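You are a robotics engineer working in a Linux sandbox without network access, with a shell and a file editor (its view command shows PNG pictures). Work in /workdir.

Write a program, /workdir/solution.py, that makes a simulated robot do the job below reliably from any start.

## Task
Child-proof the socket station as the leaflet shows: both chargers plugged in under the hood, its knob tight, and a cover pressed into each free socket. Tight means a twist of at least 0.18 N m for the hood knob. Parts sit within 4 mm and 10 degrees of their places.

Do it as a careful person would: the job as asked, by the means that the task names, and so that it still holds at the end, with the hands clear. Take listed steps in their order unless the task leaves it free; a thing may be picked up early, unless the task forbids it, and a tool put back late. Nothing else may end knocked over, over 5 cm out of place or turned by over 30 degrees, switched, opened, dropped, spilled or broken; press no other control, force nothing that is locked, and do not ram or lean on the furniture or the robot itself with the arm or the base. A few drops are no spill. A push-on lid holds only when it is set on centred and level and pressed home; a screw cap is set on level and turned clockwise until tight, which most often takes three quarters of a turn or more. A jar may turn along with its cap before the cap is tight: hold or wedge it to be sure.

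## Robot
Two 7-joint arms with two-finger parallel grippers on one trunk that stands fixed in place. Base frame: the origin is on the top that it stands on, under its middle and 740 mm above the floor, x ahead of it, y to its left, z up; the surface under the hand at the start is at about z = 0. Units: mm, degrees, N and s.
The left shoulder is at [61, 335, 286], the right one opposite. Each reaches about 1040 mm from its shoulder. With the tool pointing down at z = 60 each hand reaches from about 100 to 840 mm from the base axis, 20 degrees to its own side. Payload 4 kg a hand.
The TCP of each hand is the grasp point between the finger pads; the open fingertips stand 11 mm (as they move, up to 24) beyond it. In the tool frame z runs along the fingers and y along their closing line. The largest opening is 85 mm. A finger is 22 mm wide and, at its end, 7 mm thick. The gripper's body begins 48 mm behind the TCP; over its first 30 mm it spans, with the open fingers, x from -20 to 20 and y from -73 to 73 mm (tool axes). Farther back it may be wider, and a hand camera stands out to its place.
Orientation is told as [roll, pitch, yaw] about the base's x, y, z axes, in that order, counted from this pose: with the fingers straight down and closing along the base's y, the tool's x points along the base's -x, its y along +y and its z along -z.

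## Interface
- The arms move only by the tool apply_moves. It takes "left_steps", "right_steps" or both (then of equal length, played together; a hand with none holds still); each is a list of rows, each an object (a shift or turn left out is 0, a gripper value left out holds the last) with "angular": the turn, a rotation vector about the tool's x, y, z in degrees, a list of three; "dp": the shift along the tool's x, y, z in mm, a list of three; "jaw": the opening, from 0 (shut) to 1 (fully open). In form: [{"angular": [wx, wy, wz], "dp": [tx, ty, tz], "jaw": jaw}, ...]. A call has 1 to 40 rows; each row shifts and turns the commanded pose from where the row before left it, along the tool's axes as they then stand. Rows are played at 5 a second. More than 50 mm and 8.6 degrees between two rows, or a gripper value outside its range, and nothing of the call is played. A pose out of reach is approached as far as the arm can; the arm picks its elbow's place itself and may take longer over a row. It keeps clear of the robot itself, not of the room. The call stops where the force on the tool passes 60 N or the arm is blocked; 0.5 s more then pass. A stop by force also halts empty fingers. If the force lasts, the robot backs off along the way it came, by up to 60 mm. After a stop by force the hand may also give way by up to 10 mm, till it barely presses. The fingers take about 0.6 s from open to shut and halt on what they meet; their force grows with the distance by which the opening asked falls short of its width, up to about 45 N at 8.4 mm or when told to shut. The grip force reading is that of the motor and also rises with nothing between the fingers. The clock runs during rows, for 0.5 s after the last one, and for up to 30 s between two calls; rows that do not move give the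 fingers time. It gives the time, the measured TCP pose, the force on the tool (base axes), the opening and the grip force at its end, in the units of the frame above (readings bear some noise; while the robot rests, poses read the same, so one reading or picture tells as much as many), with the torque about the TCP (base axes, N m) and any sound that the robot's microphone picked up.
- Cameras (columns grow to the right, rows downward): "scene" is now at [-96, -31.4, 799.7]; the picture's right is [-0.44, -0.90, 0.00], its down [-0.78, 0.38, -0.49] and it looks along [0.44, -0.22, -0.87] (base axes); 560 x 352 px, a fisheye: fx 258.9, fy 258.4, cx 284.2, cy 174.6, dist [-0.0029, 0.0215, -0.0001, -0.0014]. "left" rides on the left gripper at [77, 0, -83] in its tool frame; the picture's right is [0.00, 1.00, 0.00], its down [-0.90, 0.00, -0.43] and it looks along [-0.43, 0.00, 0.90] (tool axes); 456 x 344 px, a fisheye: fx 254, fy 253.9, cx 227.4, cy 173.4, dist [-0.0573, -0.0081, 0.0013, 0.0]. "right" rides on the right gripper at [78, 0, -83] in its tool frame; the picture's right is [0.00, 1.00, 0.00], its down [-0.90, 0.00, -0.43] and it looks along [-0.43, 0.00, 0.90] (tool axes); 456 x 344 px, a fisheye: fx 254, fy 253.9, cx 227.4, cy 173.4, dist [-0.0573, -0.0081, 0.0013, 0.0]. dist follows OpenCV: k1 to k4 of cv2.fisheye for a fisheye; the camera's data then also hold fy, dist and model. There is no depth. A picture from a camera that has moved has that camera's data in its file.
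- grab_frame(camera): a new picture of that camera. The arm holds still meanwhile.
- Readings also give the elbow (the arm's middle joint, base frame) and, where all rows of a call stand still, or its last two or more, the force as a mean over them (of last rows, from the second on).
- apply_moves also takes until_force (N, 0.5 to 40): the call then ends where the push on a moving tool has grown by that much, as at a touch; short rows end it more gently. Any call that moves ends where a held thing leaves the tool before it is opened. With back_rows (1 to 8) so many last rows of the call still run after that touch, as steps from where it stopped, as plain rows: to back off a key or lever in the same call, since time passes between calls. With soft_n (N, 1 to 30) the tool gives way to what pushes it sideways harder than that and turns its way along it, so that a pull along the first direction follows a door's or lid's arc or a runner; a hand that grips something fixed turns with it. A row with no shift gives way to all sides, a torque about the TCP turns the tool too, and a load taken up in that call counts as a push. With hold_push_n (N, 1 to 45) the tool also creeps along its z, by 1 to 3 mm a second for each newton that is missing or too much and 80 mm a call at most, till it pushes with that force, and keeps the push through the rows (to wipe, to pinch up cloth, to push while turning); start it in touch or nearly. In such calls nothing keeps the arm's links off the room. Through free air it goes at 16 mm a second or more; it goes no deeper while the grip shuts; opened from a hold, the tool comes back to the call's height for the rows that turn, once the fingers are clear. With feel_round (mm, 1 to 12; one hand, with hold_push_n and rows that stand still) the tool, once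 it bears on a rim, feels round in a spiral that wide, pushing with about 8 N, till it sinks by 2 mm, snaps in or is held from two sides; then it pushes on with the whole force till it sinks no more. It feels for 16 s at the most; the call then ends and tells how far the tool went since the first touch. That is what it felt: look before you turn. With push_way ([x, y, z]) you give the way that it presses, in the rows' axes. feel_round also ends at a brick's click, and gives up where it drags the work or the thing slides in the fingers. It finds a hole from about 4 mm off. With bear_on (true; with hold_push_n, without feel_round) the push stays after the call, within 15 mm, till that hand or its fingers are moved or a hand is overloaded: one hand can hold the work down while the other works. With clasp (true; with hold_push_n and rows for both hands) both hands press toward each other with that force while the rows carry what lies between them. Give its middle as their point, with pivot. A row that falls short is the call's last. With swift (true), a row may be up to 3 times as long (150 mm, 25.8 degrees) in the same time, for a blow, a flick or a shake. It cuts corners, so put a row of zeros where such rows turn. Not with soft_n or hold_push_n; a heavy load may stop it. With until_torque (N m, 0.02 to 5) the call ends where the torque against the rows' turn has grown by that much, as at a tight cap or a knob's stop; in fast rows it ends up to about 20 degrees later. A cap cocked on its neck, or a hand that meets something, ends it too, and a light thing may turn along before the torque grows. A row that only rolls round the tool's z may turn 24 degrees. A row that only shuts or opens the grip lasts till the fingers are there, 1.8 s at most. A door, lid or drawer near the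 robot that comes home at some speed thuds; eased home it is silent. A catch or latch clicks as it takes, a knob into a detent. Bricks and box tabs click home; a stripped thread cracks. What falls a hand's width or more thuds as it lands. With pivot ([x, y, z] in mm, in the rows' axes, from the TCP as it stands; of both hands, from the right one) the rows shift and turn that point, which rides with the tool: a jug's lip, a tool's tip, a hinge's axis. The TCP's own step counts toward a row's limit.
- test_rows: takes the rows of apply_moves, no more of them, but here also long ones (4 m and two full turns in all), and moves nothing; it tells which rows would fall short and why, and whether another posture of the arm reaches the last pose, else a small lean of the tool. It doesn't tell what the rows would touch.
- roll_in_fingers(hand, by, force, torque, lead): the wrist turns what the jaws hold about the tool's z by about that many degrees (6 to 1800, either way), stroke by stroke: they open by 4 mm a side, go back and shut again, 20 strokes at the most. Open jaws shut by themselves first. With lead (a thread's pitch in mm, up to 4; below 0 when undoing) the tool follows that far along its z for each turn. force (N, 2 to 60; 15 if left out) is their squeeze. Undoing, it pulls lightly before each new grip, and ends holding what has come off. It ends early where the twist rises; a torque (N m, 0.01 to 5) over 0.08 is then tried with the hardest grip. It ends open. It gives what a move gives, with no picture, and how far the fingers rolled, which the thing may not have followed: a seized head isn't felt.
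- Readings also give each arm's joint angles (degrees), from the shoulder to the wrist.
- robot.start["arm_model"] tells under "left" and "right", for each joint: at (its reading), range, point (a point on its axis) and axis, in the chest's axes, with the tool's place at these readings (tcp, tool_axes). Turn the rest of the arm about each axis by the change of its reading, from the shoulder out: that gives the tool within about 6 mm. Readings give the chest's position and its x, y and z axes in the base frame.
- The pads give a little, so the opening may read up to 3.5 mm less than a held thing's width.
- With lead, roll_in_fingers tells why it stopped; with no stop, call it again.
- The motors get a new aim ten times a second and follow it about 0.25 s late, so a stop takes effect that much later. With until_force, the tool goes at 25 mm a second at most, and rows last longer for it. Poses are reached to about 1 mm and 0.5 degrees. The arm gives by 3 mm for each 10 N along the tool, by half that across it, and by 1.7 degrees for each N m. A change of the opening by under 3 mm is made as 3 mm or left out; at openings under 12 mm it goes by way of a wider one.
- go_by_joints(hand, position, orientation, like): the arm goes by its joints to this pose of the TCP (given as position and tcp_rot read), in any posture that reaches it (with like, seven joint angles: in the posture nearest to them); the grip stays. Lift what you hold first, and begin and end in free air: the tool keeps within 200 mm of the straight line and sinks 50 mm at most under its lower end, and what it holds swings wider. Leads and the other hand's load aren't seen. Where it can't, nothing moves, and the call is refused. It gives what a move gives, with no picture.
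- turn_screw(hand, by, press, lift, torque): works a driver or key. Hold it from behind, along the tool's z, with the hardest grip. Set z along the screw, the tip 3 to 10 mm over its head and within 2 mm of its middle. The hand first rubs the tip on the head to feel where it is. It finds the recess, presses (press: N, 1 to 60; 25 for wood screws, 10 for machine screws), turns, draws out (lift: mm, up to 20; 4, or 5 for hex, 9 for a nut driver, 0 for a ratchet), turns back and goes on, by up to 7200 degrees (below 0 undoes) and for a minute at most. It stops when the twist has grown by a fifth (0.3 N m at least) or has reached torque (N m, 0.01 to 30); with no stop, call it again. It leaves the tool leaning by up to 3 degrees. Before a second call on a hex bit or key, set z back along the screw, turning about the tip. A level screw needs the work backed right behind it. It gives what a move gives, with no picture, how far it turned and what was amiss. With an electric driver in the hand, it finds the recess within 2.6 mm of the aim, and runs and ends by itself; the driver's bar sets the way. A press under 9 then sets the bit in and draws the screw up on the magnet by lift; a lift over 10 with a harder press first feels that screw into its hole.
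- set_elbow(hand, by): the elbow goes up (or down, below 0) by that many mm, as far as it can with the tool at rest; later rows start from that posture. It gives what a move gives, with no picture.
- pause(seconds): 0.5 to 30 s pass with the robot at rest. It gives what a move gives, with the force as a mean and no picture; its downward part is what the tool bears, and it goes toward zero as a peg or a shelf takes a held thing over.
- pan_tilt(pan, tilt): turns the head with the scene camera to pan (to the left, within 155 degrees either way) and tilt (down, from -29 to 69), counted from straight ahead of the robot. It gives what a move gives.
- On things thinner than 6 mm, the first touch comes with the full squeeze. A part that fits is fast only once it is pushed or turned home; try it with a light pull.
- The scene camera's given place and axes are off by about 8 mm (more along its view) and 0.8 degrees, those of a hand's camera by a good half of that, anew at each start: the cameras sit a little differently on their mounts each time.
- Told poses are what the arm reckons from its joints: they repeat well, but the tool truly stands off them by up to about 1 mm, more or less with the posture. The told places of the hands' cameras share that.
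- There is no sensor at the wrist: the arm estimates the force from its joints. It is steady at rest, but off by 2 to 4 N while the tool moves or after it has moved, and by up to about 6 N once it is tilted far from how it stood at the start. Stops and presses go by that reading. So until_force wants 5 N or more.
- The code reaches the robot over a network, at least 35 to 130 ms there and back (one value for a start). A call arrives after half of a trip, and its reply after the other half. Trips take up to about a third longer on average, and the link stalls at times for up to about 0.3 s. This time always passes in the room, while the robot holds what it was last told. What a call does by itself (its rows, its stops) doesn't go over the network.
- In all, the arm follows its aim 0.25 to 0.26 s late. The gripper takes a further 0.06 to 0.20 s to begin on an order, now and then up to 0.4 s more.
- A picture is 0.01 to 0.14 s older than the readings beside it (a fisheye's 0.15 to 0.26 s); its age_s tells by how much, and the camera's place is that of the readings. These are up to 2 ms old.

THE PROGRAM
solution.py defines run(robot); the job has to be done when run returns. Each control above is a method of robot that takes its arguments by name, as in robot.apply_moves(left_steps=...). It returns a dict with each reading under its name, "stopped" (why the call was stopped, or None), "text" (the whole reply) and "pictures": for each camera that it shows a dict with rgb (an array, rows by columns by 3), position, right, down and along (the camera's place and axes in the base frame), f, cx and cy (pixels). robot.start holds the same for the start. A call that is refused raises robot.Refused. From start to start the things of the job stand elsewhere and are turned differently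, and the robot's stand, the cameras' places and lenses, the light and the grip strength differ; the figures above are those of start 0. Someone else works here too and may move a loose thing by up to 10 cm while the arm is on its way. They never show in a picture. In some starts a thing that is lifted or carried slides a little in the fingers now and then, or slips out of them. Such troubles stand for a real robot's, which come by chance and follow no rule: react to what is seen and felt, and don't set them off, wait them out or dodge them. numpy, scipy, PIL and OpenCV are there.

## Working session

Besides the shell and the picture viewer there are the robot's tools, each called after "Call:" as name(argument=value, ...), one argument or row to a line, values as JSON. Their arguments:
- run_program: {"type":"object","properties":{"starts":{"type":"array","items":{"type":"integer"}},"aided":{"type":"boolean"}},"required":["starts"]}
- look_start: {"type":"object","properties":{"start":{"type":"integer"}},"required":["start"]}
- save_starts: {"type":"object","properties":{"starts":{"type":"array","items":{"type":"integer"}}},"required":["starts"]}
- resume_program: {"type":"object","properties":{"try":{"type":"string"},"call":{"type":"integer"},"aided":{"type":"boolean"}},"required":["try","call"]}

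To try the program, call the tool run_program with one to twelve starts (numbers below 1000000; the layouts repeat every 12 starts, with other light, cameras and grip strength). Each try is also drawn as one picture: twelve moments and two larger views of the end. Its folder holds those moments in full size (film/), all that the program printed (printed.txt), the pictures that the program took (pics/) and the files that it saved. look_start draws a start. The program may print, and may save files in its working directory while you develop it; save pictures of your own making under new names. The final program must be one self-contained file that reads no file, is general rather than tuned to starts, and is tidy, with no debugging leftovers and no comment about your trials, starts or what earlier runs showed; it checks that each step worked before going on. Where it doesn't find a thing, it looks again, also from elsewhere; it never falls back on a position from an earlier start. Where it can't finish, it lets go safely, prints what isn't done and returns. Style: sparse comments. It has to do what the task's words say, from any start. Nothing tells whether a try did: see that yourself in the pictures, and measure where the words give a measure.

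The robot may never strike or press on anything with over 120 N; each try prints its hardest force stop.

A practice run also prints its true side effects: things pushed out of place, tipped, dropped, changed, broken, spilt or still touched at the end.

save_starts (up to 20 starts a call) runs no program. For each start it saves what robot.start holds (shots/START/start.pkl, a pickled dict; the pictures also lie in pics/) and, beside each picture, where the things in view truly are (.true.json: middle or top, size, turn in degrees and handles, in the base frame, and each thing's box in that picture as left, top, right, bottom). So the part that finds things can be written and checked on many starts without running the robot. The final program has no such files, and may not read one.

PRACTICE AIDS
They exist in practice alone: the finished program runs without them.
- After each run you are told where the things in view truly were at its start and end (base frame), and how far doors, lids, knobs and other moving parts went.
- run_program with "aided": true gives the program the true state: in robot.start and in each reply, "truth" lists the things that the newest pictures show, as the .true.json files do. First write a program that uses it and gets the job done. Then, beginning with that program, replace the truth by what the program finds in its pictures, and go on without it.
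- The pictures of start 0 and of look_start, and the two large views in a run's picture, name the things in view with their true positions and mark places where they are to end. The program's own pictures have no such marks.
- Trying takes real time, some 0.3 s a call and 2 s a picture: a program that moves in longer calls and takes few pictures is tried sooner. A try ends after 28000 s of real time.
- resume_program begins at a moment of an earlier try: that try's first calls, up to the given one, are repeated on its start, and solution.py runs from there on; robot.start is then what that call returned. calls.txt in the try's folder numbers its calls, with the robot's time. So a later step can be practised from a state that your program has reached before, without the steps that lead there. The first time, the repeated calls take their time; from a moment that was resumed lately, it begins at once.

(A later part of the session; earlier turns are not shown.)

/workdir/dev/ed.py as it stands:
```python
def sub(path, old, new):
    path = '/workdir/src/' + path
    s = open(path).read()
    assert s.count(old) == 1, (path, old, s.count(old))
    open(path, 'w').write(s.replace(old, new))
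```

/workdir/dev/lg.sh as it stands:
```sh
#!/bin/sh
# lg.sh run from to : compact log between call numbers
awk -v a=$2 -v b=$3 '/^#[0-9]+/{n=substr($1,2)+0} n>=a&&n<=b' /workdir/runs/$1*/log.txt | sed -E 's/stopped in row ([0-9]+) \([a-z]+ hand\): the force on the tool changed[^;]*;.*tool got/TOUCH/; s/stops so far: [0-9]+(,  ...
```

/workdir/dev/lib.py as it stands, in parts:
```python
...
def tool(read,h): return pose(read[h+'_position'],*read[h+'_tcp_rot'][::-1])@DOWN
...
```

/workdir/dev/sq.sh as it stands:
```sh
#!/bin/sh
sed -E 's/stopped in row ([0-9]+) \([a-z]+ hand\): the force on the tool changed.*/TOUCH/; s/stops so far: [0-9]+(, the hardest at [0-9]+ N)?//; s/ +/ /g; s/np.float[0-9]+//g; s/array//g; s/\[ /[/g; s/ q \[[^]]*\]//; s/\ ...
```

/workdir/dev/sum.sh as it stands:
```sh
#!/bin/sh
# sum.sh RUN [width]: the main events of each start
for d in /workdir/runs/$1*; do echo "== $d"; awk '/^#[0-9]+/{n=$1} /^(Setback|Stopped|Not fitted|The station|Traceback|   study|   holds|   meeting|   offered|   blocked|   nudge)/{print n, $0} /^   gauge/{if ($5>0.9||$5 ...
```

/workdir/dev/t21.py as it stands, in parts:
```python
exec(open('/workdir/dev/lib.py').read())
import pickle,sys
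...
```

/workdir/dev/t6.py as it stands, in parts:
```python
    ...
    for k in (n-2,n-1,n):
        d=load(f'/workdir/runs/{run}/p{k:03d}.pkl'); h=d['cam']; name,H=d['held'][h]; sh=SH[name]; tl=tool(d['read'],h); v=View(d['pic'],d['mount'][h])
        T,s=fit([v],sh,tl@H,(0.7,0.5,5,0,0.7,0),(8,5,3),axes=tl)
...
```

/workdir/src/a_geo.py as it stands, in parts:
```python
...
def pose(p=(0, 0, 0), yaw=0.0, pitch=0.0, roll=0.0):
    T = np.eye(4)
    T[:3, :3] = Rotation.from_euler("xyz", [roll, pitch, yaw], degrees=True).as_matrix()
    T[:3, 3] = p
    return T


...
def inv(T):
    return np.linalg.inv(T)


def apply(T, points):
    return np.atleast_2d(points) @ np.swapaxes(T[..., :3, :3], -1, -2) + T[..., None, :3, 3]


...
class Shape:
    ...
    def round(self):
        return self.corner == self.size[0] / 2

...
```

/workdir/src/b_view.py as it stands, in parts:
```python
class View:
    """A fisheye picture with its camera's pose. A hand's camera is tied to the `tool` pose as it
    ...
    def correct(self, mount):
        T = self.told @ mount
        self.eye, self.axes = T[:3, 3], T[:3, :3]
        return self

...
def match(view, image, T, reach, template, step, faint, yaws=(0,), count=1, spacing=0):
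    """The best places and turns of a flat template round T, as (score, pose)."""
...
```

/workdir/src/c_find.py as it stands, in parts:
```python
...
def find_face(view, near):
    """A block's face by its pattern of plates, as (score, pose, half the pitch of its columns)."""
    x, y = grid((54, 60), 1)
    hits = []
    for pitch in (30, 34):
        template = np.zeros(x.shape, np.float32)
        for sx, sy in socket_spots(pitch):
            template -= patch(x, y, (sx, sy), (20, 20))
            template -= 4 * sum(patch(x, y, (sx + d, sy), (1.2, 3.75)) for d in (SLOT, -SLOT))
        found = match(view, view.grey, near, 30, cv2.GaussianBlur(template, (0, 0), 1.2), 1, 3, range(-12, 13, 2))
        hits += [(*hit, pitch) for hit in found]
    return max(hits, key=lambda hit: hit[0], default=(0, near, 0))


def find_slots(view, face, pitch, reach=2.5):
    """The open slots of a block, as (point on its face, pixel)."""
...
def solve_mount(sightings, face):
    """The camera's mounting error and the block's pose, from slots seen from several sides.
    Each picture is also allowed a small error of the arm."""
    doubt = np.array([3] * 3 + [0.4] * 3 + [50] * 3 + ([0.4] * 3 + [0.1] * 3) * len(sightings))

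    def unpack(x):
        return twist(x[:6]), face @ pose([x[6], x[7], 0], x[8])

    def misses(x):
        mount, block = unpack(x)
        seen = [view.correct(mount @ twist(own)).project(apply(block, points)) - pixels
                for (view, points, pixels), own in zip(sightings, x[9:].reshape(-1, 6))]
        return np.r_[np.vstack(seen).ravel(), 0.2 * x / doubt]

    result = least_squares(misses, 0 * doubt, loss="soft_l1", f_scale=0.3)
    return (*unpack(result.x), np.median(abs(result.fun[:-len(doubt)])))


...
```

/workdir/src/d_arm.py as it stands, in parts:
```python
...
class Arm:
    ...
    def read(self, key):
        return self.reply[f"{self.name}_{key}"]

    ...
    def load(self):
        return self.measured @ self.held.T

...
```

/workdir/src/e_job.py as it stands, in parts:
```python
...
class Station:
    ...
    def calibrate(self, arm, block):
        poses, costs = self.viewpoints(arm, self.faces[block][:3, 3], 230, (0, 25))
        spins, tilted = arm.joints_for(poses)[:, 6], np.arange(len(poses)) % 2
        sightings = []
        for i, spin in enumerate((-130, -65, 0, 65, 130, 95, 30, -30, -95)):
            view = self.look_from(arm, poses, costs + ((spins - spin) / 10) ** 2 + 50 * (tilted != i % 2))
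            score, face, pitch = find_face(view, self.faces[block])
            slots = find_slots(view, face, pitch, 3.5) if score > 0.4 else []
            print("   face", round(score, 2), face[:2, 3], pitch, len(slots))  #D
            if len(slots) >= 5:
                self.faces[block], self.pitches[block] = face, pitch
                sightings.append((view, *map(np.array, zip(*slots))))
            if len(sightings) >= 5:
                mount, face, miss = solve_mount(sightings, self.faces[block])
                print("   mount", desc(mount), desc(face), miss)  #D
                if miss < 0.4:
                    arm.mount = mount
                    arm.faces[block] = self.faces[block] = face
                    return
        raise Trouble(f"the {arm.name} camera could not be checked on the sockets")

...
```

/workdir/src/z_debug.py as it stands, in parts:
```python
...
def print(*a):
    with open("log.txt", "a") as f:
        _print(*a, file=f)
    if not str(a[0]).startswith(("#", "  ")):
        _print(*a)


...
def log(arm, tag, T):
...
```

Call:
run_program(
  starts=[100,101,102,103,104,105,106,107,108,109,110,111],
)

```text
start 100: the program ran to its end; ended at 213 s after 108 calls; force stops 0; side effects: none; picture: runs/029_start100/film.png
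truly, at the start (base frame, mm): charger hood middle [396.0, 321.0, 25.0], turned -115.0 degrees; wall charger middle [378.0, 231.0, 34.0], turned -91.0 degrees; wall charger middle [322.0, 232.0, 34.0], turned -91.0 degrees; socket cover middle [266.0, 232.0, 21.0], turned -91.0 degrees; socket cover middle [210.0, 233.0, 21.0], turned -91.0 degrees; socket cover middle [376.0, -378.0, 21.0], turned -98.0 degrees; socket cover middle [320.0, -371.0, 21.0], turned -98.0 degrees; socket cover middle [265.0, -363.0, 21.0], turned -98.0 degrees; socket cover middle [209.0, -355.0, 21.0], turned -98.0 degrees; hood knob middle [109.0, 217.0, 9.0], turned -152.0 degrees; socket leaflet middle [566.0, -88.0, 133.0], turned -100.0 degrees; plug rail middle [293.0, -367.0, 11.0], turned -98.0 degrees; plug rail middle [294.0, 232.0, 11.0], turned -91.0 degrees
truly, at the end (base frame, mm): charger hood middle [396.0, 321.0, 25.0], turned -115.0 degrees; wall charger middle [378.0, 231.0, 34.0], turned -91.0 degrees; wall charger middle [322.0, 232.0, 34.0], turned -91.0 degrees; socket cover middle [266.0, 232.0, 21.0], turned -91.0 degrees; socket cover middle [210.0, 233.0, 21.0], turned -91.0 degrees; socket cover middle [376.0, -378.0, 21.0], turned -98.0 degrees; socket cover middle [320.0, -371.0, 21.0], turned -98.0 degrees; socket cover middle [265.0, -363.0, 21.0], turned -98.0 degrees; socket cover middle [209.0, -355.0, 21.0], turned -98.0 degrees; hood knob middle [109.0, 217.0, 9.0], turned -152.0 degrees
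Setback: the left camera could not be checked on the sockets.
Setback: the left camera could not be checked on the sockets.
Setback: the left camera could not be checked on the sockets.
Not fitted: all parts.

start 101: the program ran to its end; ended at 904 s after 450 calls; force stops 0; side effects: none; picture: runs/029_start101/film.png
truly, at the start (base frame, mm): charger hood middle [395.0, 266.0, 25.0], turned -108.0 degrees; wall charger middle [260.0, 230.0, 34.0], turned -77.0 degrees; wall charger middle [205.0, 218.0, 34.0], turned -77.0 degrees; socket cover middle [151.0, 205.0, 21.0], turned -77.0 degrees; socket cover middle [96.0, 193.0, 21.0], turned -77.0 degrees; socket cover middle [323.0, -401.0, 21.0], turned -100.0 degrees; socket cover middle [268.0, -391.0, 21.0], turned -100.0 degrees; socket cover middle [213.0, -381.0, 21.0], turned -100.0 degrees; socket cover middle [158.0, -371.0, 21.0], turned -100.0 degrees; hood knob middle [207.0, 329.0, 9.0], turned 170.0 degrees; socket leaflet middle [534.0, -36.0, 133.0], turned -84.0 degrees; plug rail middle [241.0, -386.0, 11.0], turned -100.0 degrees; plug rail middle [178.0, 212.0, 11.0], turned -77.0 degrees
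truly, at the end (base frame, mm): charger hood middle [271.0, 123.0, 59.0], turned -90.0 degrees; wall charger middle [240.0, 123.0, 46.0], turned 180.0 degrees; wall charger middle [300.0, 123.0, 46.0], turned 180.0 degrees; socket cover middle [300.0, -180.0, 33.0], turned -1.0 degrees; socket cover middle [240.0, 55.0, 33.0], turned -1.0 degrees; socket cover middle [300.0, 55.0, 33.0], turned -1.0 degrees; socket cover middle [300.0, -240.0, 33.0], turned 1.0 degrees; socket cover middle [240.0, -240.0, 33.0], turned 180.0 degrees; socket cover middle [240.0, -180.0, 33.0], turned -180.0 degrees; hood knob middle [270.0, 123.0, 93.0], turned 14.0 degrees
The station is child-proofed.

start 102: the program ran to its end; ended at 885 s after 449 calls; force stops 0; side effects: none; picture: runs/029_start102/film.png
truly, at the start (base frame, mm): charger hood middle [310.0, 345.0, 25.0], turned -65.0 degrees; wall charger middle [342.0, 231.0, 34.0], turned -84.0 degrees; wall charger middle [286.0, 225.0, 34.0], turned -84.0 degrees; socket cover middle [231.0, 218.0, 21.0], turned -84.0 degrees; socket cover middle [175.0, 212.0, 21.0], turned -84.0 degrees; socket cover middle [355.0, -343.0, 21.0], turned -60.0 degrees; socket cover middle [307.0, -371.0, 21.0], turned -60.0 degrees; socket cover middle [258.0, -399.0, 21.0], turned -60.0 degrees; socket cover middle [210.0, -427.0, 21.0], turned -60.0 degrees; hood knob middle [165.0, 319.0, 9.0], turned 171.0 degrees; socket leaflet middle [555.0, -14.0, 133.0], turned -81.0 degrees; plug rail middle [258.0, 222.0, 11.0], turned -84.0 degrees; plug rail middle [282.0, -385.0, 11.0], turned -60.0 degrees
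truly, at the end (base frame, mm): charger hood middle [270.0, 123.0, 59.0], turned -90.0 degrees; wall charger middle [240.0, 123.0, 46.0], turned 179.0 degrees; wall charger middle [300.0, 123.0, 46.0], turned 180.0 degrees; socket cover middle [300.0, 55.0, 33.0], turned 0.0 degrees; socket cover middle [240.0, 55.0, 33.0], turned 1.0 degrees; socket cover middle [300.0, -180.0, 33.0], turned 1.0 degrees; socket cover middle [300.0, -240.0, 33.0], turned 1.0 degrees; socket cover middle [240.0, -180.0, 33.0], turned -1.0 degrees; socket cover middle [240.0, -240.0, 33.0], turned -2.0 degrees; hood knob middle [270.0, 123.0, 93.0], turned 145.0 degrees
The station is child-proofed.

start 103: the program ran to its end; ended at 917 s after 489 calls; force stops 1, the hardest at 60 N; side effects: none; picture: runs/029_start103/film.png
truly, at the start (base frame, mm): charger hood middle [313.0, 322.0, 25.0], turned -115.0 degrees; wall charger middle [301.0, 227.0, 34.0], turned -80.0 degrees; wall charger middle [246.0, 218.0, 34.0], turned -80.0 degrees; socket cover middle [191.0, 208.0, 21.0], turned -80.0 degrees; socket cover middle [136.0, 199.0, 21.0], turned -80.0 degrees; socket cover middle [330.0, -341.0, 21.0], turned -56.0 degrees; socket cover middle [283.0, -372.0, 21.0], turned -56.0 degrees; socket cover middle [236.0, -403.0, 21.0], turned -56.0 degrees; socket cover middle [190.0, -434.0, 21.0], turned -56.0 degrees; hood knob middle [186.0, 333.0, 9.0], turned 145.0 degrees; socket leaflet middle [578.0, -64.0, 133.0], turned -106.0 degrees; plug rail middle [219.0, 213.0, 11.0], turned -80.0 degrees; plug rail middle [260.0, -388.0, 11.0], turned -56.0 degrees
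truly, at the end (base frame, mm): charger hood middle [271.0, 123.0, 59.0], turned -90.0 degrees; wall charger middle [240.0, 123.0, 46.0], turned -180.0 degrees; wall charger middle [300.0, 123.0, 46.0], turned 180.0 degrees; socket cover middle [300.0, 55.0, 33.0], turned 0.0 degrees; socket cover middle [240.0, 55.0, 33.0], turned 180.0 degrees; socket cover middle [300.0, -180.0, 33.0], turned 1.0 degrees; socket cover middle [300.0, -240.0, 33.0], turned -1.0 degrees; socket cover middle [240.0, -180.0, 33.0], turned -1.0 degrees; socket cover middle [240.0, -240.0, 33.0], turned -1.0 degrees; hood knob middle [270.0, 123.0, 93.0], turned -178.0 degrees
Setback: the cover slipped out of the fingers.
The station is child-proofed.

start 104: the program ran to its end; ended at 840 s after 415 calls; force stops 0; side effects: none; picture: runs/029_start104/film.png
truly, at the start (base frame, mm): charger hood middle [346.0, 321.0, 25.0], turned -98.0 degrees; wall charger middle [330.0, 240.0, 34.0], turned -89.0 degrees; wall charger middle [274.0, 239.0, 34.0], turned -89.0 degrees; socket cover middle [218.0, 238.0, 21.0], turned -89.0 degrees; socket cover middle [162.0, 236.0, 21.0], turned -89.0 degrees; socket cover middle [323.0, -339.0, 21.0], turned -98.0 degrees; socket cover middle [268.0, -331.0, 21.0], turned -98.0 degrees; socket cover middle [212.0, -324.0, 21.0], turned -98.0 degrees; socket cover middle [157.0, -317.0, 21.0], turned -98.0 degrees; hood knob middle [212.0, 340.0, 9.0], turned 164.0 degrees; socket leaflet middle [565.0, -39.0, 133.0], turned -95.0 degrees; plug rail middle [246.0, 238.0, 11.0], turned -89.0 degrees; plug rail middle [240.0, -328.0, 11.0], turned -98.0 degrees
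truly, at the end (base frame, mm): charger hood middle [271.0, 122.0, 59.0], turned -91.0 degrees; wall charger middle [300.0, 123.0, 47.0], turned 0.0 degrees; wall charger middle [240.0, 123.0, 46.0], turned 180.0 degrees; socket cover middle [300.0, -180.0, 33.0], turned 0.0 degrees; socket cover middle [300.0, 55.0, 34.0], turned 1.0 degrees; socket cover middle [240.0, 55.0, 33.0], turned -179.0 degrees; socket cover middle [240.0, -240.0, 33.0], turned -1.0 degrees; socket cover middle [300.0, -240.0, 33.0], turned 0.0 degrees; socket cover middle [240.0, -180.0, 33.0], turned -180.0 degrees; hood knob middle [270.0, 123.0, 93.0], turned 30.0 degrees
The station is child-proofed.

start 105: the program ran to its end; ended at 820 s after 407 calls; force stops 0; side effects: none; picture: runs/029_start105/film.png
truly, at the start (base frame, mm): charger hood middle [344.0, 327.0, 25.0], turned -101.0 degrees; wall charger middle [399.0, 190.0, 34.0], turned -102.0 degrees; wall charger middle [345.0, 202.0, 34.0], turned -102.0 degrees; socket cover middle [290.0, 213.0, 21.0], turned -102.0 degrees; socket cover middle [235.0, 225.0, 21.0], turned -102.0 degrees; socket cover middle [386.0, -421.0, 21.0], turned -110.0 degrees; socket cover middle [334.0, -401.0, 21.0], turned -110.0 degrees; socket cover middle [281.0, -382.0, 21.0], turned -110.0 degrees; socket cover middle [228.0, -362.0, 21.0], turned -110.0 degrees; hood knob middle [139.0, 263.0, 9.0], turned -172.0 degrees; socket leaflet middle [559.0, -126.0, 133.0], turned -88.0 degrees; plug rail middle [317.0, 207.0, 11.0], turned -102.0 degrees; plug rail middle [307.0, -392.0, 11.0], turned -110.0 degrees
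truly, at the end (base frame, mm): charger hood middle [270.0, 123.0, 59.0], turned -90.0 degrees; wall charger middle [300.0, 123.0, 46.0], turned 180.0 degrees; wall charger middle [240.0, 123.0, 46.0], turned 0.0 degrees; socket cover middle [240.0, -240.0, 33.0], turned -180.0 degrees; socket cover middle [300.0, 55.0, 33.0], turned 0.0 degrees; socket cover middle [240.0, 55.0, 33.0], turned -178.0 degrees; socket cover middle [300.0, -180.0, 33.0], turned 1.0 degrees; socket cover middle [240.0, -180.0, 33.0], turned 0.0 degrees; socket cover middle [300.0, -240.0, 33.0], turned 0.0 degrees; hood knob middle [270.0, 123.0, 93.0], turned 174.0 degrees
The station is child-proofed.

start 106: the program ran to its end; ended at 871 s after 440 calls; force stops 0; side effects: none; picture: runs/029_start106/film.png
truly, at the start (base frame, mm): charger hood middle [323.0, 338.0, 25.0], turned -73.0 degrees; wall charger middle [315.0, 238.0, 34.0], turned -85.0 degrees; wall charger middle [259.0, 233.0, 34.0], turned -85.0 degrees; socket cover middle [204.0, 229.0, 21.0], turned -85.0 degrees; socket cover middle [148.0, 225.0, 21.0], turned -85.0 degrees; socket cover middle [397.0, -366.0, 21.0], turned -89.0 degrees; socket cover middle [341.0, -367.0, 21.0], turned -89.0 degrees; socket cover middle [285.0, -368.0, 21.0], turned -89.0 degrees; socket cover middle [229.0, -368.0, 21.0], turned -89.0 degrees; hood knob middle [216.0, 321.0, 9.0], turned 176.0 degrees; socket leaflet middle [576.0, -62.0, 133.0], turned -85.0 degrees; plug rail middle [232.0, 231.0, 11.0], turned -85.0 degrees; plug rail middle [313.0, -367.0, 11.0], turned -89.0 degrees
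truly, at the end (base frame, mm): charger hood middle [271.0, 123.0, 59.0], turned -90.0 degrees; wall charger middle [240.0, 123.0, 47.0], turned 180.0 degrees; wall charger middle [300.0, 123.0, 46.0], turned 179.0 degrees; socket cover middle [300.0, -240.0, 33.0], turned 0.0 degrees; socket cover middle [240.0, 55.0, 33.0], turned 180.0 degrees; socket cover middle [300.0, 55.0, 33.0], turned 0.0 degrees; socket cover middle [300.0, -180.0, 33.0], turned 0.0 degrees; socket cover middle [240.0, -180.0, 33.0], turned -1.0 degrees; socket cover middle [240.0, -240.0, 33.0], turned 180.0 degrees; hood knob middle [270.0, 123.0, 93.0], turned 63.0 degrees
Setback: the hood is not where it was.
The station is child-proofed.

start 107: the program ran to its end; ended at 863 s after 423 calls; force stops 0; side effects: none; picture: runs/029_start107/film.png
truly, at the start (base frame, mm): charger hood middle [305.0, 355.0, 25.0], turned -96.0 degrees; wall charger middle [376.0, 238.0, 34.0], turned -91.0 degrees; wall charger middle [320.0, 239.0, 34.0], turned -91.0 degrees; socket cover middle [264.0, 239.0, 21.0], turned -91.0 degrees; socket cover middle [208.0, 240.0, 21.0], turned -91.0 degrees; socket cover middle [328.0, -365.0, 21.0], turned -105.0 degrees; socket cover middle [274.0, -350.0, 21.0], turned -105.0 degrees; socket cover middle [220.0, -335.0, 21.0], turned -105.0 degrees; socket cover middle [166.0, -320.0, 21.0], turned -105.0 degrees; hood knob middle [178.0, 324.0, 9.0], turned 155.0 degrees; plug rail middle [292.0, 239.0, 11.0], turned -91.0 degrees; socket leaflet middle [556.0, 9.0, 133.0], turned -96.0 degrees; plug rail middle [247.0, -342.0, 11.0], turned -105.0 degrees
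truly, at the end (base frame, mm): charger hood middle [270.0, 123.0, 59.0], turned -90.0 degrees; wall charger middle [300.0, 123.0, 46.0], turned 179.0 degrees; wall charger middle [240.0, 123.0, 46.0], turned 179.0 degrees; socket cover middle [240.0, 55.0, 33.0], turned 0.0 degrees; socket cover middle [300.0, 55.0, 33.0], turned 0.0 degrees; socket cover middle [300.0, -180.0, 33.0], turned 0.0 degrees; socket cover middle [240.0, -240.0, 33.0], turned 0.0 degrees; socket cover middle [300.0, -240.0, 33.0], turned 1.0 degrees; socket cover middle [240.0, -180.0, 33.0], turned -180.0 degrees; hood knob middle [270.0, 123.0, 93.0], turned 155.0 degrees
The station is child-proofed.

start 108: the program ran to its end; ended at 819 s after 402 calls; force stops 0; side effects: none; picture: runs/029_start108/film.png
truly, at the start (base frame, mm): charger hood middle [371.0, 318.0, 25.0], turned -106.0 degrees; wall charger middle [343.0, 223.0, 34.0], turned -82.0 degrees; wall charger middle [287.0, 215.0, 34.0], turned -82.0 degrees; socket cover middle [232.0, 208.0, 21.0], turned -82.0 degrees; socket cover middle [176.0, 200.0, 21.0], turned -82.0 degrees; socket cover middle [306.0, -402.0, 21.0], turned -123.0 degrees; socket cover middle [259.0, -372.0, 21.0], turned -123.0 degrees; socket cover middle [212.0, -341.0, 21.0], turned -123.0 degrees; socket cover middle [165.0, -310.0, 21.0], turned -123.0 degrees; hood knob middle [77.0, 180.0, 9.0], turned 156.0 degrees; plug rail middle [260.0, 212.0, 11.0], turned -82.0 degrees; socket leaflet middle [557.0, -97.0, 133.0], turned -85.0 degrees; plug rail middle [236.0, -356.0, 11.0], turned -123.0 degrees
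truly, at the end (base frame, mm): charger hood middle [271.0, 122.0, 59.0], turned -90.0 degrees; wall charger middle [300.0, 123.0, 46.0], turned 1.0 degrees; wall charger middle [240.0, 123.0, 46.0], turned 179.0 degrees; socket cover middle [240.0, 55.0, 33.0], turned 0.0 degrees; socket cover middle [300.0, -180.0, 33.0], turned 0.0 degrees; socket cover middle [300.0, 55.0, 33.0], turned 179.0 degrees; socket cover middle [300.0, -240.0, 33.0], turned 0.0 degrees; socket cover middle [240.0, -240.0, 33.0], turned 1.0 degrees; socket cover middle [240.0, -180.0, 33.0], turned -180.0 degrees; hood knob middle [270.0, 123.0, 93.0], turned 145.0 degrees
The station is child-proofed.

start 109: the program ran to its end; ended at 942 s after 497 calls; force stops 0; side effects: none; picture: runs/029_start109/film.png
truly, at the start (base frame, mm): charger hood middle [379.0, 328.0, 25.0], turned -95.0 degrees; wall charger middle [342.0, 212.0, 34.0], turned -96.0 degrees; wall charger middle [287.0, 218.0, 34.0], turned -96.0 degrees; socket cover middle [231.0, 223.0, 21.0], turned -96.0 degrees; socket cover middle [175.0, 229.0, 21.0], turned -96.0 degrees; socket cover middle [358.0, -336.0, 21.0], turned -88.0 degrees; socket cover middle [302.0, -338.0, 21.0], turned -88.0 degrees; socket cover middle [246.0, -340.0, 21.0], turned -88.0 degrees; socket cover middle [191.0, -342.0, 21.0], turned -88.0 degrees; hood knob middle [289.0, 311.0, 9.0], turned 172.0 degrees; socket leaflet middle [561.0, 24.0, 133.0], turned -85.0 degrees; plug rail middle [259.0, 221.0, 11.0], turned -96.0 degrees; plug rail middle [274.0, -339.0, 11.0], turned -88.0 degrees
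truly, at the end (base frame, mm): charger hood middle [271.0, 123.0, 59.0], turned -90.0 degrees; wall charger middle [240.0, 123.0, 46.0], turned 180.0 degrees; wall charger middle [300.0, 123.0, 46.0], turned 180.0 degrees; socket cover middle [240.0, 55.0, 33.0], turned 0.0 degrees; socket cover middle [300.0, 55.0, 33.0], turned -1.0 degrees; socket cover middle [300.0, -180.0, 33.0], turned 0.0 degrees; socket cover middle [300.0, -240.0, 34.0], turned 0.0 degrees; socket cover middle [240.0, -240.0, 33.0], turned 179.0 degrees; socket cover middle [240.0, -180.0, 33.0], turned 180.0 degrees; hood knob middle [270.0, 123.0, 93.0], turned 46.0 degrees
The station is child-proofed.

start 110: the program ran to its end; ended at 1407 s after 690 calls; force stops 0; side effects: none; picture: runs/029_start110/film.png
truly, at the start (base frame, mm): charger hood middle [353.0, 349.0, 25.0], turned -108.0 degrees; wall charger middle [382.0, 201.0, 34.0], turned -99.0 degrees; wall charger middle [326.0, 209.0, 34.0], turned -99.0 degrees; socket cover middle [271.0, 218.0, 21.0], turned -99.0 degrees; socket cover middle [216.0, 227.0, 21.0], turned -99.0 degrees; socket cover middle [378.0, -379.0, 21.0], turned -102.0 degrees; socket cover middle [323.0, -368.0, 21.0], turned -102.0 degrees; socket cover middle [269.0, -356.0, 21.0], turned -102.0 degrees; socket cover middle [214.0, -344.0, 21.0], turned -102.0 degrees; hood knob middle [157.0, 296.0, 9.0], turned 157.0 degrees; socket leaflet middle [565.0, -49.0, 133.0], turned -85.0 degrees; plug rail middle [299.0, 214.0, 11.0], turned -99.0 degrees; plug rail middle [296.0, -362.0, 11.0], turned -102.0 degrees
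truly, at the end (base frame, mm): charger hood middle [269.0, 124.0, 59.0], turned -90.0 degrees; wall charger middle [300.0, 123.0, 46.0], turned 180.0 degrees; wall charger middle [240.0, 123.0, 46.0], turned -1.0 degrees; socket cover middle [300.0, -240.0, 33.0], turned 0.0 degrees; socket cover middle [300.0, 55.0, 33.0], turned 0.0 degrees; socket cover middle [300.0, -180.0, 33.0], turned 1.0 degrees; socket cover middle [240.0, 55.0, 33.0], turned -180.0 degrees; socket cover middle [240.0, -240.0, 33.0], turned 0.0 degrees; socket cover middle [240.0, -180.0, 33.0], turned 0.0 degrees; hood knob middle [270.0, 123.0, 93.0], turned -2.0 degrees
Setback: the knob did not go down over the stud.
Setback: the knob is not on its stud.
Setback: the knob did not get tight.
The station is child-proofed.

start 111: the program ran to its end; ended at 850 s after 424 calls; force stops 0; side effects: none; picture: runs/029_start111/film.png
truly, at the start (base frame, mm): charger hood middle [361.0, 313.0, 25.0], turned -81.0 degrees; wall charger middle [346.0, 235.0, 34.0], turned -92.0 degrees; wall charger middle [290.0, 236.0, 34.0], turned -92.0 degrees; socket cover middle [234.0, 238.0, 21.0], turned -92.0 degrees; socket cover middle [178.0, 239.0, 21.0], turned -92.0 degrees; socket cover middle [363.0, -376.0, 21.0], turned -101.0 degrees; socket cover middle [308.0, -365.0, 21.0], turned -101.0 degrees; socket cover middle [253.0, -355.0, 21.0], turned -101.0 degrees; socket cover middle [198.0, -344.0, 21.0], turned -101.0 degrees; hood knob middle [187.0, 346.0, 9.0], turned 143.0 degrees; socket leaflet middle [558.0, -113.0, 133.0], turned -94.0 degrees; plug rail middle [262.0, 237.0, 11.0], turned -92.0 degrees; plug rail middle [280.0, -360.0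, 11.0], turned -101.0 degrees
truly, at the end (base frame, mm): charger hood middle [270.0, 123.0, 59.0], turned -90.0 degrees; wall charger middle [240.0, 123.0, 46.0], turned -179.0 degrees; wall charger middle [300.0, 123.0, 46.0], turned -180.0 degrees; socket cover middle [240.0, 55.0, 33.0], turned 0.0 degrees; socket cover middle [300.0, -180.0, 33.0], turned -1.0 degrees; socket cover middle [300.0, 55.0, 33.0], turned -1.0 degrees; socket cover middle [300.0, -240.0, 34.0], turned 1.0 degrees; socket cover middle [240.0, -240.0, 33.0], turned 0.0 degrees; socket cover middle [240.0, -180.0, 33.0], turned 0.0 degrees; hood knob middle [270.0, 123.0, 93.0], turned 142.0 degrees
The station is child-proofed.
```

```bash
cd /workdir && grep "face\|mount" runs/029_start100/log.txt | head -14 | cut -c1-160; python3 - <<'EOF'
import pickle, numpy as np, cv2
ims=[]
for n in range(1,7):
    d=pickle.load(open(f'runs/029_start100/p{n:03d}.pkl','rb')); ims.append(cv2.resize(d['pic']['rgb'],(456,344))[...,::-1])
cv2.imwrite('dev/v1.png',np.vstack([np.hstack(ims[:3]),np.hstack(ims[3:])]))
EOF
dev/sum.sh 029 150 | grep -v "offered\|meeting\|The station"
```

```text
   face 0.57 [ 269.37 -216.04] 34 4
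   face 0.52 [ 260.6  -209.31] 34 4
   face 0.58 [ 261.34 -206.87] 34 4
   face 0.52 [ 261.74 -206.9 ] 34 4
   face 0.45 [ 269.41 -210.01] 30 4
   face 0.56 [ 264.4  -206.16] 34 4
   face 0.51 [ 263.32 -205.31] 34 4
   face 0.52 [ 260.94 -208.45] 34 4
   face 0.56 [ 267.09 -215.21] 34 4
   face 0.57 [ 269.46 -215.94] 34 4
   face 0.52 [ 260.46 -209.51] 34 4
   face 0.58 [ 261.21 -206.69] 34 4
   face 0.52 [ 261.4  -206.72] 34 4
   face 0.44 [ 269.49 -210.22] 30 4
== /workdir/runs/029_start100
#34 Setback: the left camera could not be checked on the sockets.
#69 Setback: the left camera could not be checked on the sockets.
#104 Setback: the left camera could not be checked on the sockets.
#108 Not fitted: all parts.
== /workdir/runs/029_start101
#196 gauge miss 0.9 slid 2.9 tipped 0.0
#222 probes 6
== /workdir/runs/029_start102
#188 gauge miss 1.3 slid 1.3 tipped 0.0
#221 probes 9
#254 gauge miss 1.9 slid 1.7 tipped 0.0
#278 probes 6
== /workdir/runs/029_start103
#88 gauge miss -0.8 slid 2.8 tipped 0.5
#164 gauge miss 0.8 slid 1.1 tipped 0.0
#208 probes 12
#262 Setback: the cover slipped out of the fingers.
== /workdir/runs/029_start104
== /workdir/runs/029_start105
== /workdir/runs/029_start106
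#348 Setback: the hood is not where it was.
#376 study hood pic 65 [406.43 310.6 28.92] [407.96 312.93 0.59 1.31 -0.17 20.27] 0.87 
== /workdir/runs/029_start107
== /workdir/runs/029_start108
== /workdir/runs/029_start109
#256 probes 25
== /workdir/runs/029_start110
#108 probes 5
#359 probes 4
#467 Setback: the knob did not go down over the stud.
#505 study knob pic 71 [260.77 -54.83 10.26] [260.4 -55.76 0.02 -0.68 0.02 167.61] 0.92 
#537 Setback: the knob is not on its stud.
#566 study knob pic 79 [267.67 136.41 41.93] [276.29 128.83 91.76 21.91 -27.7 153.51] 0.81 
#610 Setback: the knob did not get tight.
#639 study knob pic 87 [264.5 77.9 44.7] [265.62 77.85 33.79 2.88 -1.29 -64.45] 0.83 
== /workdir/runs/029_start111
#337 gauge miss -0.4 slid 2.5 tipped 0.0
```

View /workdir/dev/v1.png

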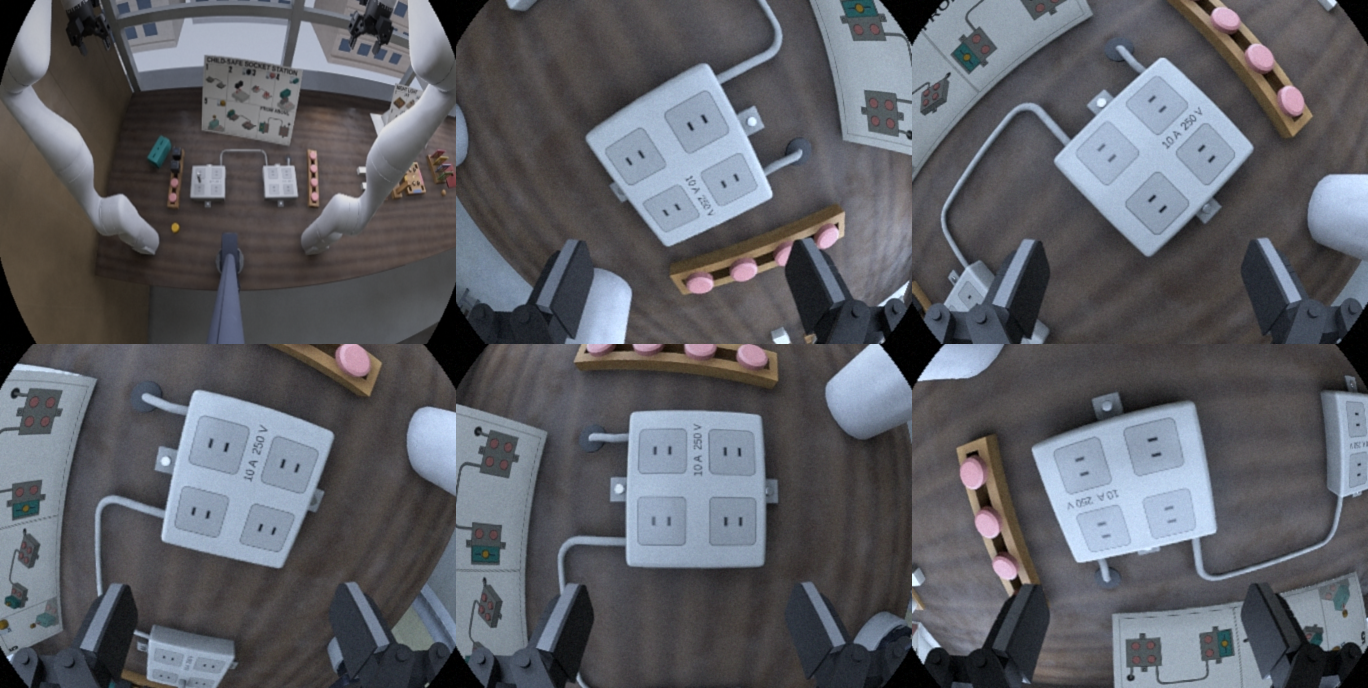

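```bash
cd /workdir && cat > dev/t22.py <<'EOF'
exec(open('/workdir/dev/lib.py').read())
import re
for run in sorted(glob.glob('/workdir/runs/02[5-9]*')):
    out=run[-12:]
    ms=[l for l in open(run+'/log.txt') if l.startswith('   mount')]
    for cam,n in (('left',2),('right',9)):
        for k in range(n,n+6):
            d=load(f'{run}/p{k:03d}.pkl')
            if d['cam']==cam: break
        else: continue
        T=tool(d['read'],cam); p=d['pic']
        last=load(sorted(glob.glob(run+'/p*.pkl'))[-1])
        v=View(p,T,last['mount'][cam])
        out+=f" | {cam[0]} told {apply(inv(T),p['position'])[0].round(1)} solved {apply(inv(T),v.eye)[0].round(1)} f {p['f']:.0f}"
    print(re.sub(' +',' ',out))
EOF
python3 dev/t22.py
```

```text
/025_start20 | l told [ 77.7 0.8 -82.6] solved [ 76.3 -1. -84.3] f 254 | r told [ 77.3 -0.6 -83.2] solved [ 74.8 1.8 -79.7] f 254
/025_start22 | l told [ 76.6 -0.6 -82.6] solved [ 79.9 -2. -84.9] f 254 | r told [ 76.4 0.7 -83.7] solved [ 73.4 2.3 -76.9] f 254
/025_start25 | l told [ 77.5 0.5 -82.5] solved [ 70.2 2.7 -83. ] f 254 | r told [ 77.6 -0.9 -82.9] solved [ 74. -6.1 -83.5] f 254
/025_start27 | l told [ 76.8 0.6 -82.5] solved [ 77.7 2.3 -79.6] f 254 | r told [ 77.5 0.2 -83.1] solved [ 84.2 -0.4 -90.1] f 254
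s/026_start0 | l told [ 77.6 0.5 -82.6] solved [ 84.8 0.1 -85.6] f 254 | r told [ 78.6 -0.3 -82.6] solved [ 73.7 0.1 -88.6] f 254
/026_start12 | l told [ 76.9 0.5 -82.7] solved [ 75.6 1.9 -83.3] f 254 | r told [ 77.7 0.1 -83. ] solved [ 76.3 -0.6 -80. ] f 254
/026_start13 | l told [ 76.2 -0.4 -82.9] solved [ 84.8 -1.6 -87.6] f 254 | r told [ 76.1 0.5 -83.5] solved [ 79.7 -1.9 -88.5] f 254
/026_start15 | l told [ 76.4 -0.2 -82.5] solved [ 73.8 -1.5 -75.9] f 254 | r told [ 76.5 0.6 -83.8] solved [ 73.4 3.8 -78.9] f 254
/026_start17 | l told [ 75.8 -0.3 -82.5] solved [ 71. -0.7 -81. ] f 254 | r told [ 76.5 0.6 -83.8] solved [ 75.7 4.9 -82.1] f 254
s/026_start3 | l told [ 76.4 -0.3 -82.5] solved [ 77.7 -0.7 -85.5] f 254 | r told [ 76.6 0.2 -83.6] solved [ 76.5 -0.1 -79.2] f 254
s/026_start5 | l told [ 76.3 0.8 -82.6] solved [ 75. 2.9 -81.8] f 254 | r told [ 77.8 0.2 -83. ] solved [ 79.8 3. -91.2] f 254
/027_start20 | l told [ 77.7 0.6 -82.6] solved [ 76.4 -1.1 -84.3] f 254 | r told [ 77.6 -0.7 -83.3] solved [ 74.8 1.7 -79.7] f 254
/027_start25 | l told [ 77.5 0.7 -82.5] solved [ 70.1 3. -83. ] f 254 | r told [ 77.3 -0.8 -83.4] solved [ 74.1 -5.8 -83.5] f 254
/027_start28 | l told [ 76.4 0.5 -82.5] solved [ 77.4 0. -89.2] f 254 | r told [ 77.7 0.7 -82.9] solved [ 79.7 1.8 -87.1] f 254
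/027_start30 | l told [ 76.1 -0.3 -82.1] solved [ 76.5 -2.6 -87.4] f 254 | r told [ 76.7 0.7 -83.4] solved [ 82.4 -3.5 -92.7] f 254
/028_start21 | l told [ 77.2 0.4 -82.9] solved [ 78.1 5.8 -77.7] f 254 | r told [ 77.8 -0.6 -83. ] solved [ 77.9 2.4 -81.7] f 254
/028_start23 | l told [ 75.8 0.2 -82.6] solved [ 77.2 -2.9 -84.7] f 254 | r told [ 77.3 0.7 -83.7] solved [ 73.2 -7.2 -79.2] f 254
/028_start25 | l told [ 77.5 0.5 -82.5] solved [ 70.2 2.9 -83. ] f 254 | r told [ 77.4 -1. -83.1] solved [ 74.2 -6.1 -83.3] f 254
/028_start26 | l told [ 77.3 -0.1 -82.7] solved [ 77.2 -1.3 -86.1] f 254 | r told [ 77. -0.3 -83.4] solved [ 74.3 -2.2 -77.2] f 254
029_start100 | l told [ 77.1 0.6 -82.5] solved [ 77. 0. -83.] f 254
029_start101 | l told [ 77.3 0.6 -82.6] solved [ 79. -0.4 -87.2] f 254 | r told [ 77.6 -0.4 -83.2] solved [ 71.1 4.8 -79.2] f 254
029_start102 | l told [ 76.5 0.6 -83. ] solved [ 77.7 2.9 -91.6] f 254 | r told [ 77.7 0.5 -83. ] solved [ 76.9 -2.7 -85.6] f 254
029_start103 | l told [ 76.7 0.7 -82.7] solved [ 72.5 -6.7 -79. ] f 254 | r told [ 77.7 0. -82.9] solved [ 72.8 -1. -72. ] f 254
029_start104 | l told [ 77.3 0.4 -82.8] solved [ 78.5 -6.7 -88.6] f 254 | r told [ 77. -0.4 -82. ] solved [ 82.2 2. -92.1] f 254
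029_start105 | l told [ 76.2 0.7 -82.5] solved [ 73. -3.6 -79. ] f 254 | r told [ 77.6 0.6 -83.2] solved [ 83.6 -1.7 -86.2] f 254
029_start106 | l told [ 76.7 0.8 -82.8] solved [ 76. 0.6 -85.4] f 254 | r told [ 77.6 0.1 -83. ] solved [ 79.7 -2.7 -78.7] f 254
029_start107 | l told [ 77.5 -0.2 -82.6] solved [ 79.7 -1.9 -80.3] f 254 | r told [ 77.1 -0.6 -83.7] solved [ 77.7 0. -91.3] f 254
029_start108 | l told [ 76.5 0.8 -82.2] solved [ 72.8 -0.7 -81.9] f 254 | r told [ 77.7 0.3 -83. ] solved [ 77. 1.9 -80.7] f 254
029_start109 | l told [ 77.8 -0.5 -82.4] solved [ 74. 1. -79.5] f 254 | r told [ 76.9 -1. -83.6] solved [ 80.2 4.3 -89.4] f 254
029_start110 | l told [ 77.1 -0.7 -82.6] solved [ 76.2 -2.6 -87.2] f 254 | r told [ 76.4 0. -83.6] solved [ 78.3 -0.6 -79.2] f 254
029_start111 | l told [ 76.4 0.3 -82.5] solved [ 77.3 2.6 -74.8] f 254 | r told [ 77.4 0.7 -83.3] solved [ 73.1 -0.5 -74.4] f 254
```

```bash
cd /workdir && python3 - <<'EOF'
exec(open('/workdir/dev/ed.py').read())
sub('c_find.py', "found = match(view, view.grey, near, 30, ", "found = match(view, view.grey, near, 45, ")
sub('c_find.py', "doubt = np.array([3] * 3 + [0.4] * 3 + [50] * 3 +", "doubt = np.array([3.5, 3.5, 6] + [0.4] * 3 + [50] * 3 +")
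sub('e_job.py', """            score, face, pitch = find_face(view, self.faces[block])
            slots = find_slots(view, face, pitch, 3.5) if score > 0.4 else []
""", """            mount = max((pose([0, 0, ahead]) for ahead in range(-21, 22, 7)),
                        key=lambda mount: find_face(view.correct(mount), self.faces[block])[0])
            score, face, pitch = find_face(view.correct(mount), self.faces[block])
            slots = find_slots(view, face, pitch, 3.5) if score > 0.4 else []
""")
EOF
cat > dev/t23.py <<'EOF'
exec(open('/workdir/dev/lib.py').read())
import time
for run in sys.argv[1:]:
    S=[]; near=pose([280,-190,34]); t0=time.time()
    for k in range(2,7):
        d=load(f'/workdir/runs/{run}/p{k:03d}.pkl'); view=View(d['pic'],tool(d['read'],d['cam']))
        sc=[(round(float(f[0]),2),f[2]) for f in [find_face(view.correct(pose([0,0,a])),near) for a in range(-21,22,7)]]
        a=-21+7*int(np.argmax([s[0] for s in sc]))
        score,face,pitch=find_face(view.correct(pose([0,0,a])),near); slots=find_slots(view,face,pitch,3.5)
        print(run,k,sc,len(slots)); S.append((view,*map(np.array,zip(*slots))))
    m,f,miss=solve_mount(S,face); print(m[:3,3],f[:3,3],miss,time.time()-t0)
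EOF
python3 dev/t23.py 029_start100 029_start111; dev/lg.sh 029_start110 395 432 170 | grep -v "swing\|loose" | head -50;  grep "stud" runs/029_start110/log.txt | grep -v study | tr -s ' ' | tr '\n' ';'
```

```text
029_start100 2 [(0.48, 34), (0.5, 34), (0.53, 34), (0.57, 34), (0.61, 34), (0.72, 30), (0.8, 30)] 8
029_start100 3 [(0.41, 34), (0.43, 34), (0.47, 34), (0.52, 34), (0.57, 30), (0.68, 30), (0.72, 30)] 8
029_start100 4 [(0.48, 34), (0.5, 34), (0.53, 34), (0.58, 34), (0.61, 34), (0.72, 30), (0.8, 30)] 8
029_start100 5 [(0.43, 34), (0.45, 34), (0.48, 34), (0.53, 34), (0.55, 30), (0.67, 30), (0.7, 30)] 8
029_start100 6 [(0.38, 34), (0.39, 34), (0.41, 34), (0.45, 30), (0.5, 30), (0.57, 30), (0.63, 30)] 8
[-2.92 -4.45 19.03] [ 268.14 -210.35   34.  ] 0.046445153542904904 7.55672287940979
029_start111 2 [(0.49, 34), (0.54, 34), (0.58, 30), (0.68, 30), (0.79, 30), (0.8, 30), (0.71, 30)] 8
029_start111 3 [(0.51, 34), (0.55, 34), (0.59, 30), (0.69, 30), (0.76, 30), (0.71, 30), (0.59, 30)] 8
029_start111 4 [(0.51, 34), (0.55, 34), (0.59, 30), (0.69, 30), (0.79, 30), (0.78, 30), (0.68, 30)] 8
029_start111 5 [(0.51, 34), (0.55, 34), (0.61, 30), (0.72, 30), (0.79, 30), (0.74, 30), (0.62, 30)] 8
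029_start111 6 [(0.4, 34), (0.44, 34), (0.47, 30), (0.53, 30), (0.61, 30), (0.61, 30), (0.56, 30)] 8
[ 2.66 -3.89  7.28] [ 270.08 -210.15   34.  ] 0.031750334069514 7.42805290222168
#396 634s push r [160. 296. 60. 0. -12. 154.] err [0.4 -0. 0.3] [-0.2 0. -0.1] F [1. -1. -1.] w 45.0 q [0. 64. -93.]
#397 636s push r [160. 296. 30. 0. -12. 154.] err [-0.3 -0. 0. ] [-0.2 0. -0.1] F [1. -0. -0.] w 45.0 q [-0. 65. -92.]
#399 look r pic 63
 stand knob [159.47 295.66 0. 0. 0. 154.5 ] 0.82 
#400 639s jaw r [160. 296. 30. 0. -12. 154.] err [-0.2 0.2 0.2] [-0.2 0. -0.1] F [1. -0. -0.] w 30.1 q [-0. 65. -92.]
#402 look r pic 64
#403 642s push r [160. 296. 54. 0. -12. 154.] err [-0.4 0.4 0.1] [-0.2 0. -0.1] F [0. 0. -2.] w 30.1 q [0. 65. -93.]
#404 643s push r [160. 296. 94. 0. -12. 154.] err [-0.4 0.1 0.3] [-0. -0. -0.1] F [1. 0. -1.] w 30.1 q [0. 63. -94.]
#407 look r pic 65
 in hand [0. -0.09 0.54 0. 0. 0. ] face [0. 0. 0.] 0
#408 648s push r [272. 123. 131. 0. -12. 105.] err [-0. 0.3 -0.2] [0.2 -0.1 -0.1] F [0. 0. -1.] w 30.1 q [1. 101. -125.]
#409 649s push r [272. 123. 108. 0. -12. 105.] err [-0. 0.1 17.5] [0.2 -0.2 -0.2] F [1. -0. 1.] w 30.1 q [1. 102. -124.] TOUCH
 stud [0. 0. 0.] 12.5
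#410 650s push r [272. 123. 131. -0. -12. 105.] err [0.1 0.1 0.4] [0. 0.4 0.1] F [1. 0. -0.] w 30.1 q [1. 101. -125.]
#411 651s push r [273. 122. 131. 0. -12. 105.] err [0.1 0.5 -0.3] [-0.3 0. 0. ] F [0. 0. 0.] w 30.1 q [1. 101. -124.]
#412 653s push r [273. 122. 108. 0. -12. 105.] err [-0.6 0.2 16.3] [-0.3 -0.1 0. ] F [-1. -0. 0.] w 30.1 q [1. 101. -124.] TOUCH
 stud [-1.5 -1. 0. ] 11.3
#413 654s push r [272. 122. 130. 0. -12. 105.] err [0.6 -0.5 0.2] [-0. 0.1 0. ] F [1. 0. -1.] w 30.1 q [1. 101. -124.]
#414 655s push r [270. 124. 131. 0. -12. 105.] err [0.8 -0.6 0.5] [0.2 0.1 -0.1] F [1. 0. -1.] w 30.1 q [1. 101. -125.]
#415 657s push r [270. 124. 108. 0. -12. 105.] err [1.2 -0.1 17.3] [0.2 0.2 -0.1] F [1. 1. 1.] w 30.1 q [1. 101. -125.] TOUCH
 stud [1.5 1. 0. ] 12.3
#416 658s push r [271. 124. 131. -0. -12. 105.] err [-0.2 -0.1 0. ] [-0. -0.1 0. ] F [1. 1. -1.] w 30.1 q [2. 101. -125.]
#417 659s push r [270. 121. 131. 0. -12. 105.] err [-0.1 0.1 0.2] [0.2 0.1 -0.1] F [1. 2. -0.] w 30.1 q [2. 101. -125.]
#418 661s push r [270. 121. 108. 0. -12. 105.] err [-0.7 -0.4 17.3] [0.2 0.2 -0.1] F [-0. 1. 0.] w 30.1 q [1. 102. -124.] TOUCH
 stud [-1. 1.5 0. ] 12.3
#419 662s push r [270. 121. 131. -0. -12. 105.] err [0. -0.1 0.2] [0. 0. 0.] F [-0. 1. -1.] w 30.1 q [2. 101. -125.]
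#420 663s push r [273. 124. 131. 0. -12. 105.] err [-0. 0. -0.7] [-0.2 -0. 0.5] F [0. 0. -0.] w 30.1 q [2. 100. -125.]
#421 665s push r [273. 124. 108. 0. -12. 105.] err [0.2 0.2 17.3] [-0.2 -0. 0.5] F [0. -0. 0.] w 30.1 q [2. 101. -124.] TOUCH
 stud [1. -1.5 0. ] 12.3
#422 666s push r [273. 124. 131. 0. -12. 104.] err [0.2 0.1 0.1] [0. 0. 0.] F [1. 0. -1.] w 30.1 q [2. 100. -125.]
#423 667s push r [272. 120. 131. 0. -12. 105.] err [0. 0.2 -0.2] [-0.3 0. 0. ] F [0. 1. -1.] w 30.1 q [1. 101. -124.]
#424 669s push r [272. 120. 108. 0. -12. 105.] err [0.1 -0.2 17.5] [-0.2 -0.2 -0.1] F [1. 0. -0.] w 30.1 q [1. 102. -123.] TOUCH
 stud [-3. 0.5 0. ] 12.5
#425 670s push r [272. 120. 131. 0. -12. 105.] err [0.1 0.1 -0.3] [0. 0. 0.] F [0. 1. -2.] w 30.1 q [1. 101. -124.]
#426 671s push r [271. 126. 131. 0. -12. 105.] err [-0.1 -0.3 0.2] [0.3 -0.1 -0.2] F [1. 0. -1.] w 30.1 q [2. 101. -124.]
#427 673s push r [271. 126. 108. 0. -12. 105.] err [0.4 -0. 17.5] [0.3 -0.1 -0.2] F [1. -0. 1.] w 30.1 q [2. 101. -124.] TOUCH
 stud [3. -0.5 0. ] 12.5
#428 674s push r [272. 126. 131. -0. -12. 105.] err [-0.6 -0.2 -0.4] [0. 0. 0.] F [2. 0. -0.] w 30.1 q [2. 101. -124.]
#429 675s push r [275. 123. 131. 0. -12. 105.] err [0.2 -0.1 0. ] [-0.3 0.3 0. ] F [1. 1. -1.] w 30.1 q [2. 100. -124.]
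#430 676s push r [275. 123. 108. 0. -12. 105.] err [-0.3 -0.3 17.4] [-0.3 0.3 0. ] F [1. 1. 0.] w 30.1 q [2. 100. -124.] TOUCH
 stud [-0.5 -3. 0. ] 12.4
#431 677s push r [274. 123. 131. 0. -12. 105.] err [-0.1 0. 0.1] [0. 0. 0.] F [1. 1. -1.] w 30.1 q [2. 100. -124.]
#432 678s push r [268. 123. 131. 0. -12. 105.] err [0.1 0.1 0.2] [0.3 -0.1 -0.2] F [1. 1. -0.] w 30.1 q [2. 102. -124.]
 stud [0. 0. 0.] -1.1; stud [0. 0. 0.] 12.5; stud [-1.5 -1. 0. ] 11.3; stud [1.5 1. 0. ] 12.3; stud [-1. 1.5 0. ] 12.3; stud [ 1. -1.5 0. ] 12.3; stud [-3. 0.5 0. ] 12.5; stud [ 3. -0.5 0. ] 12.5; stud [-0.5 -3. 0. ] 12.4; stud [0.5 3. 0. ] 12.3; stud [-3. -2.5 0. ] 12.2; stud [-2.5 3. 0. ] 12.4; stud [ 2.5 -3. 0. ] 12.0; stud [3. 2.5 0. ] 12.1; stud [-4.5 -0.5 0. ] 12.1; stud [-0.5 4.5 0. ] 12.2; stud [ 0.5 -4.5 0. ] 12.3; stud [4.5 0.5 0. ] 11.9; stud [0. 0. 0.] 11.9; stud [-4.5 2. 0. ] 12.1; stud [-2. -4.5 0. ] 12.1;Setback: the knob did not go down over the stud.; stud [0. 0. 0.] 8.7; stud [-1.5 -1. 0. ] 8.7; stud [1.5 1. 0. ] 8.7; stud [-1. 1.5 0. ] 8.5; stud [ 1. -1.5 0. ] 8.4;Setback: the knob is not on its stud.; stud [0. 0. 0.] 7.3; stud [0. 0. 0.] 7.2;
```

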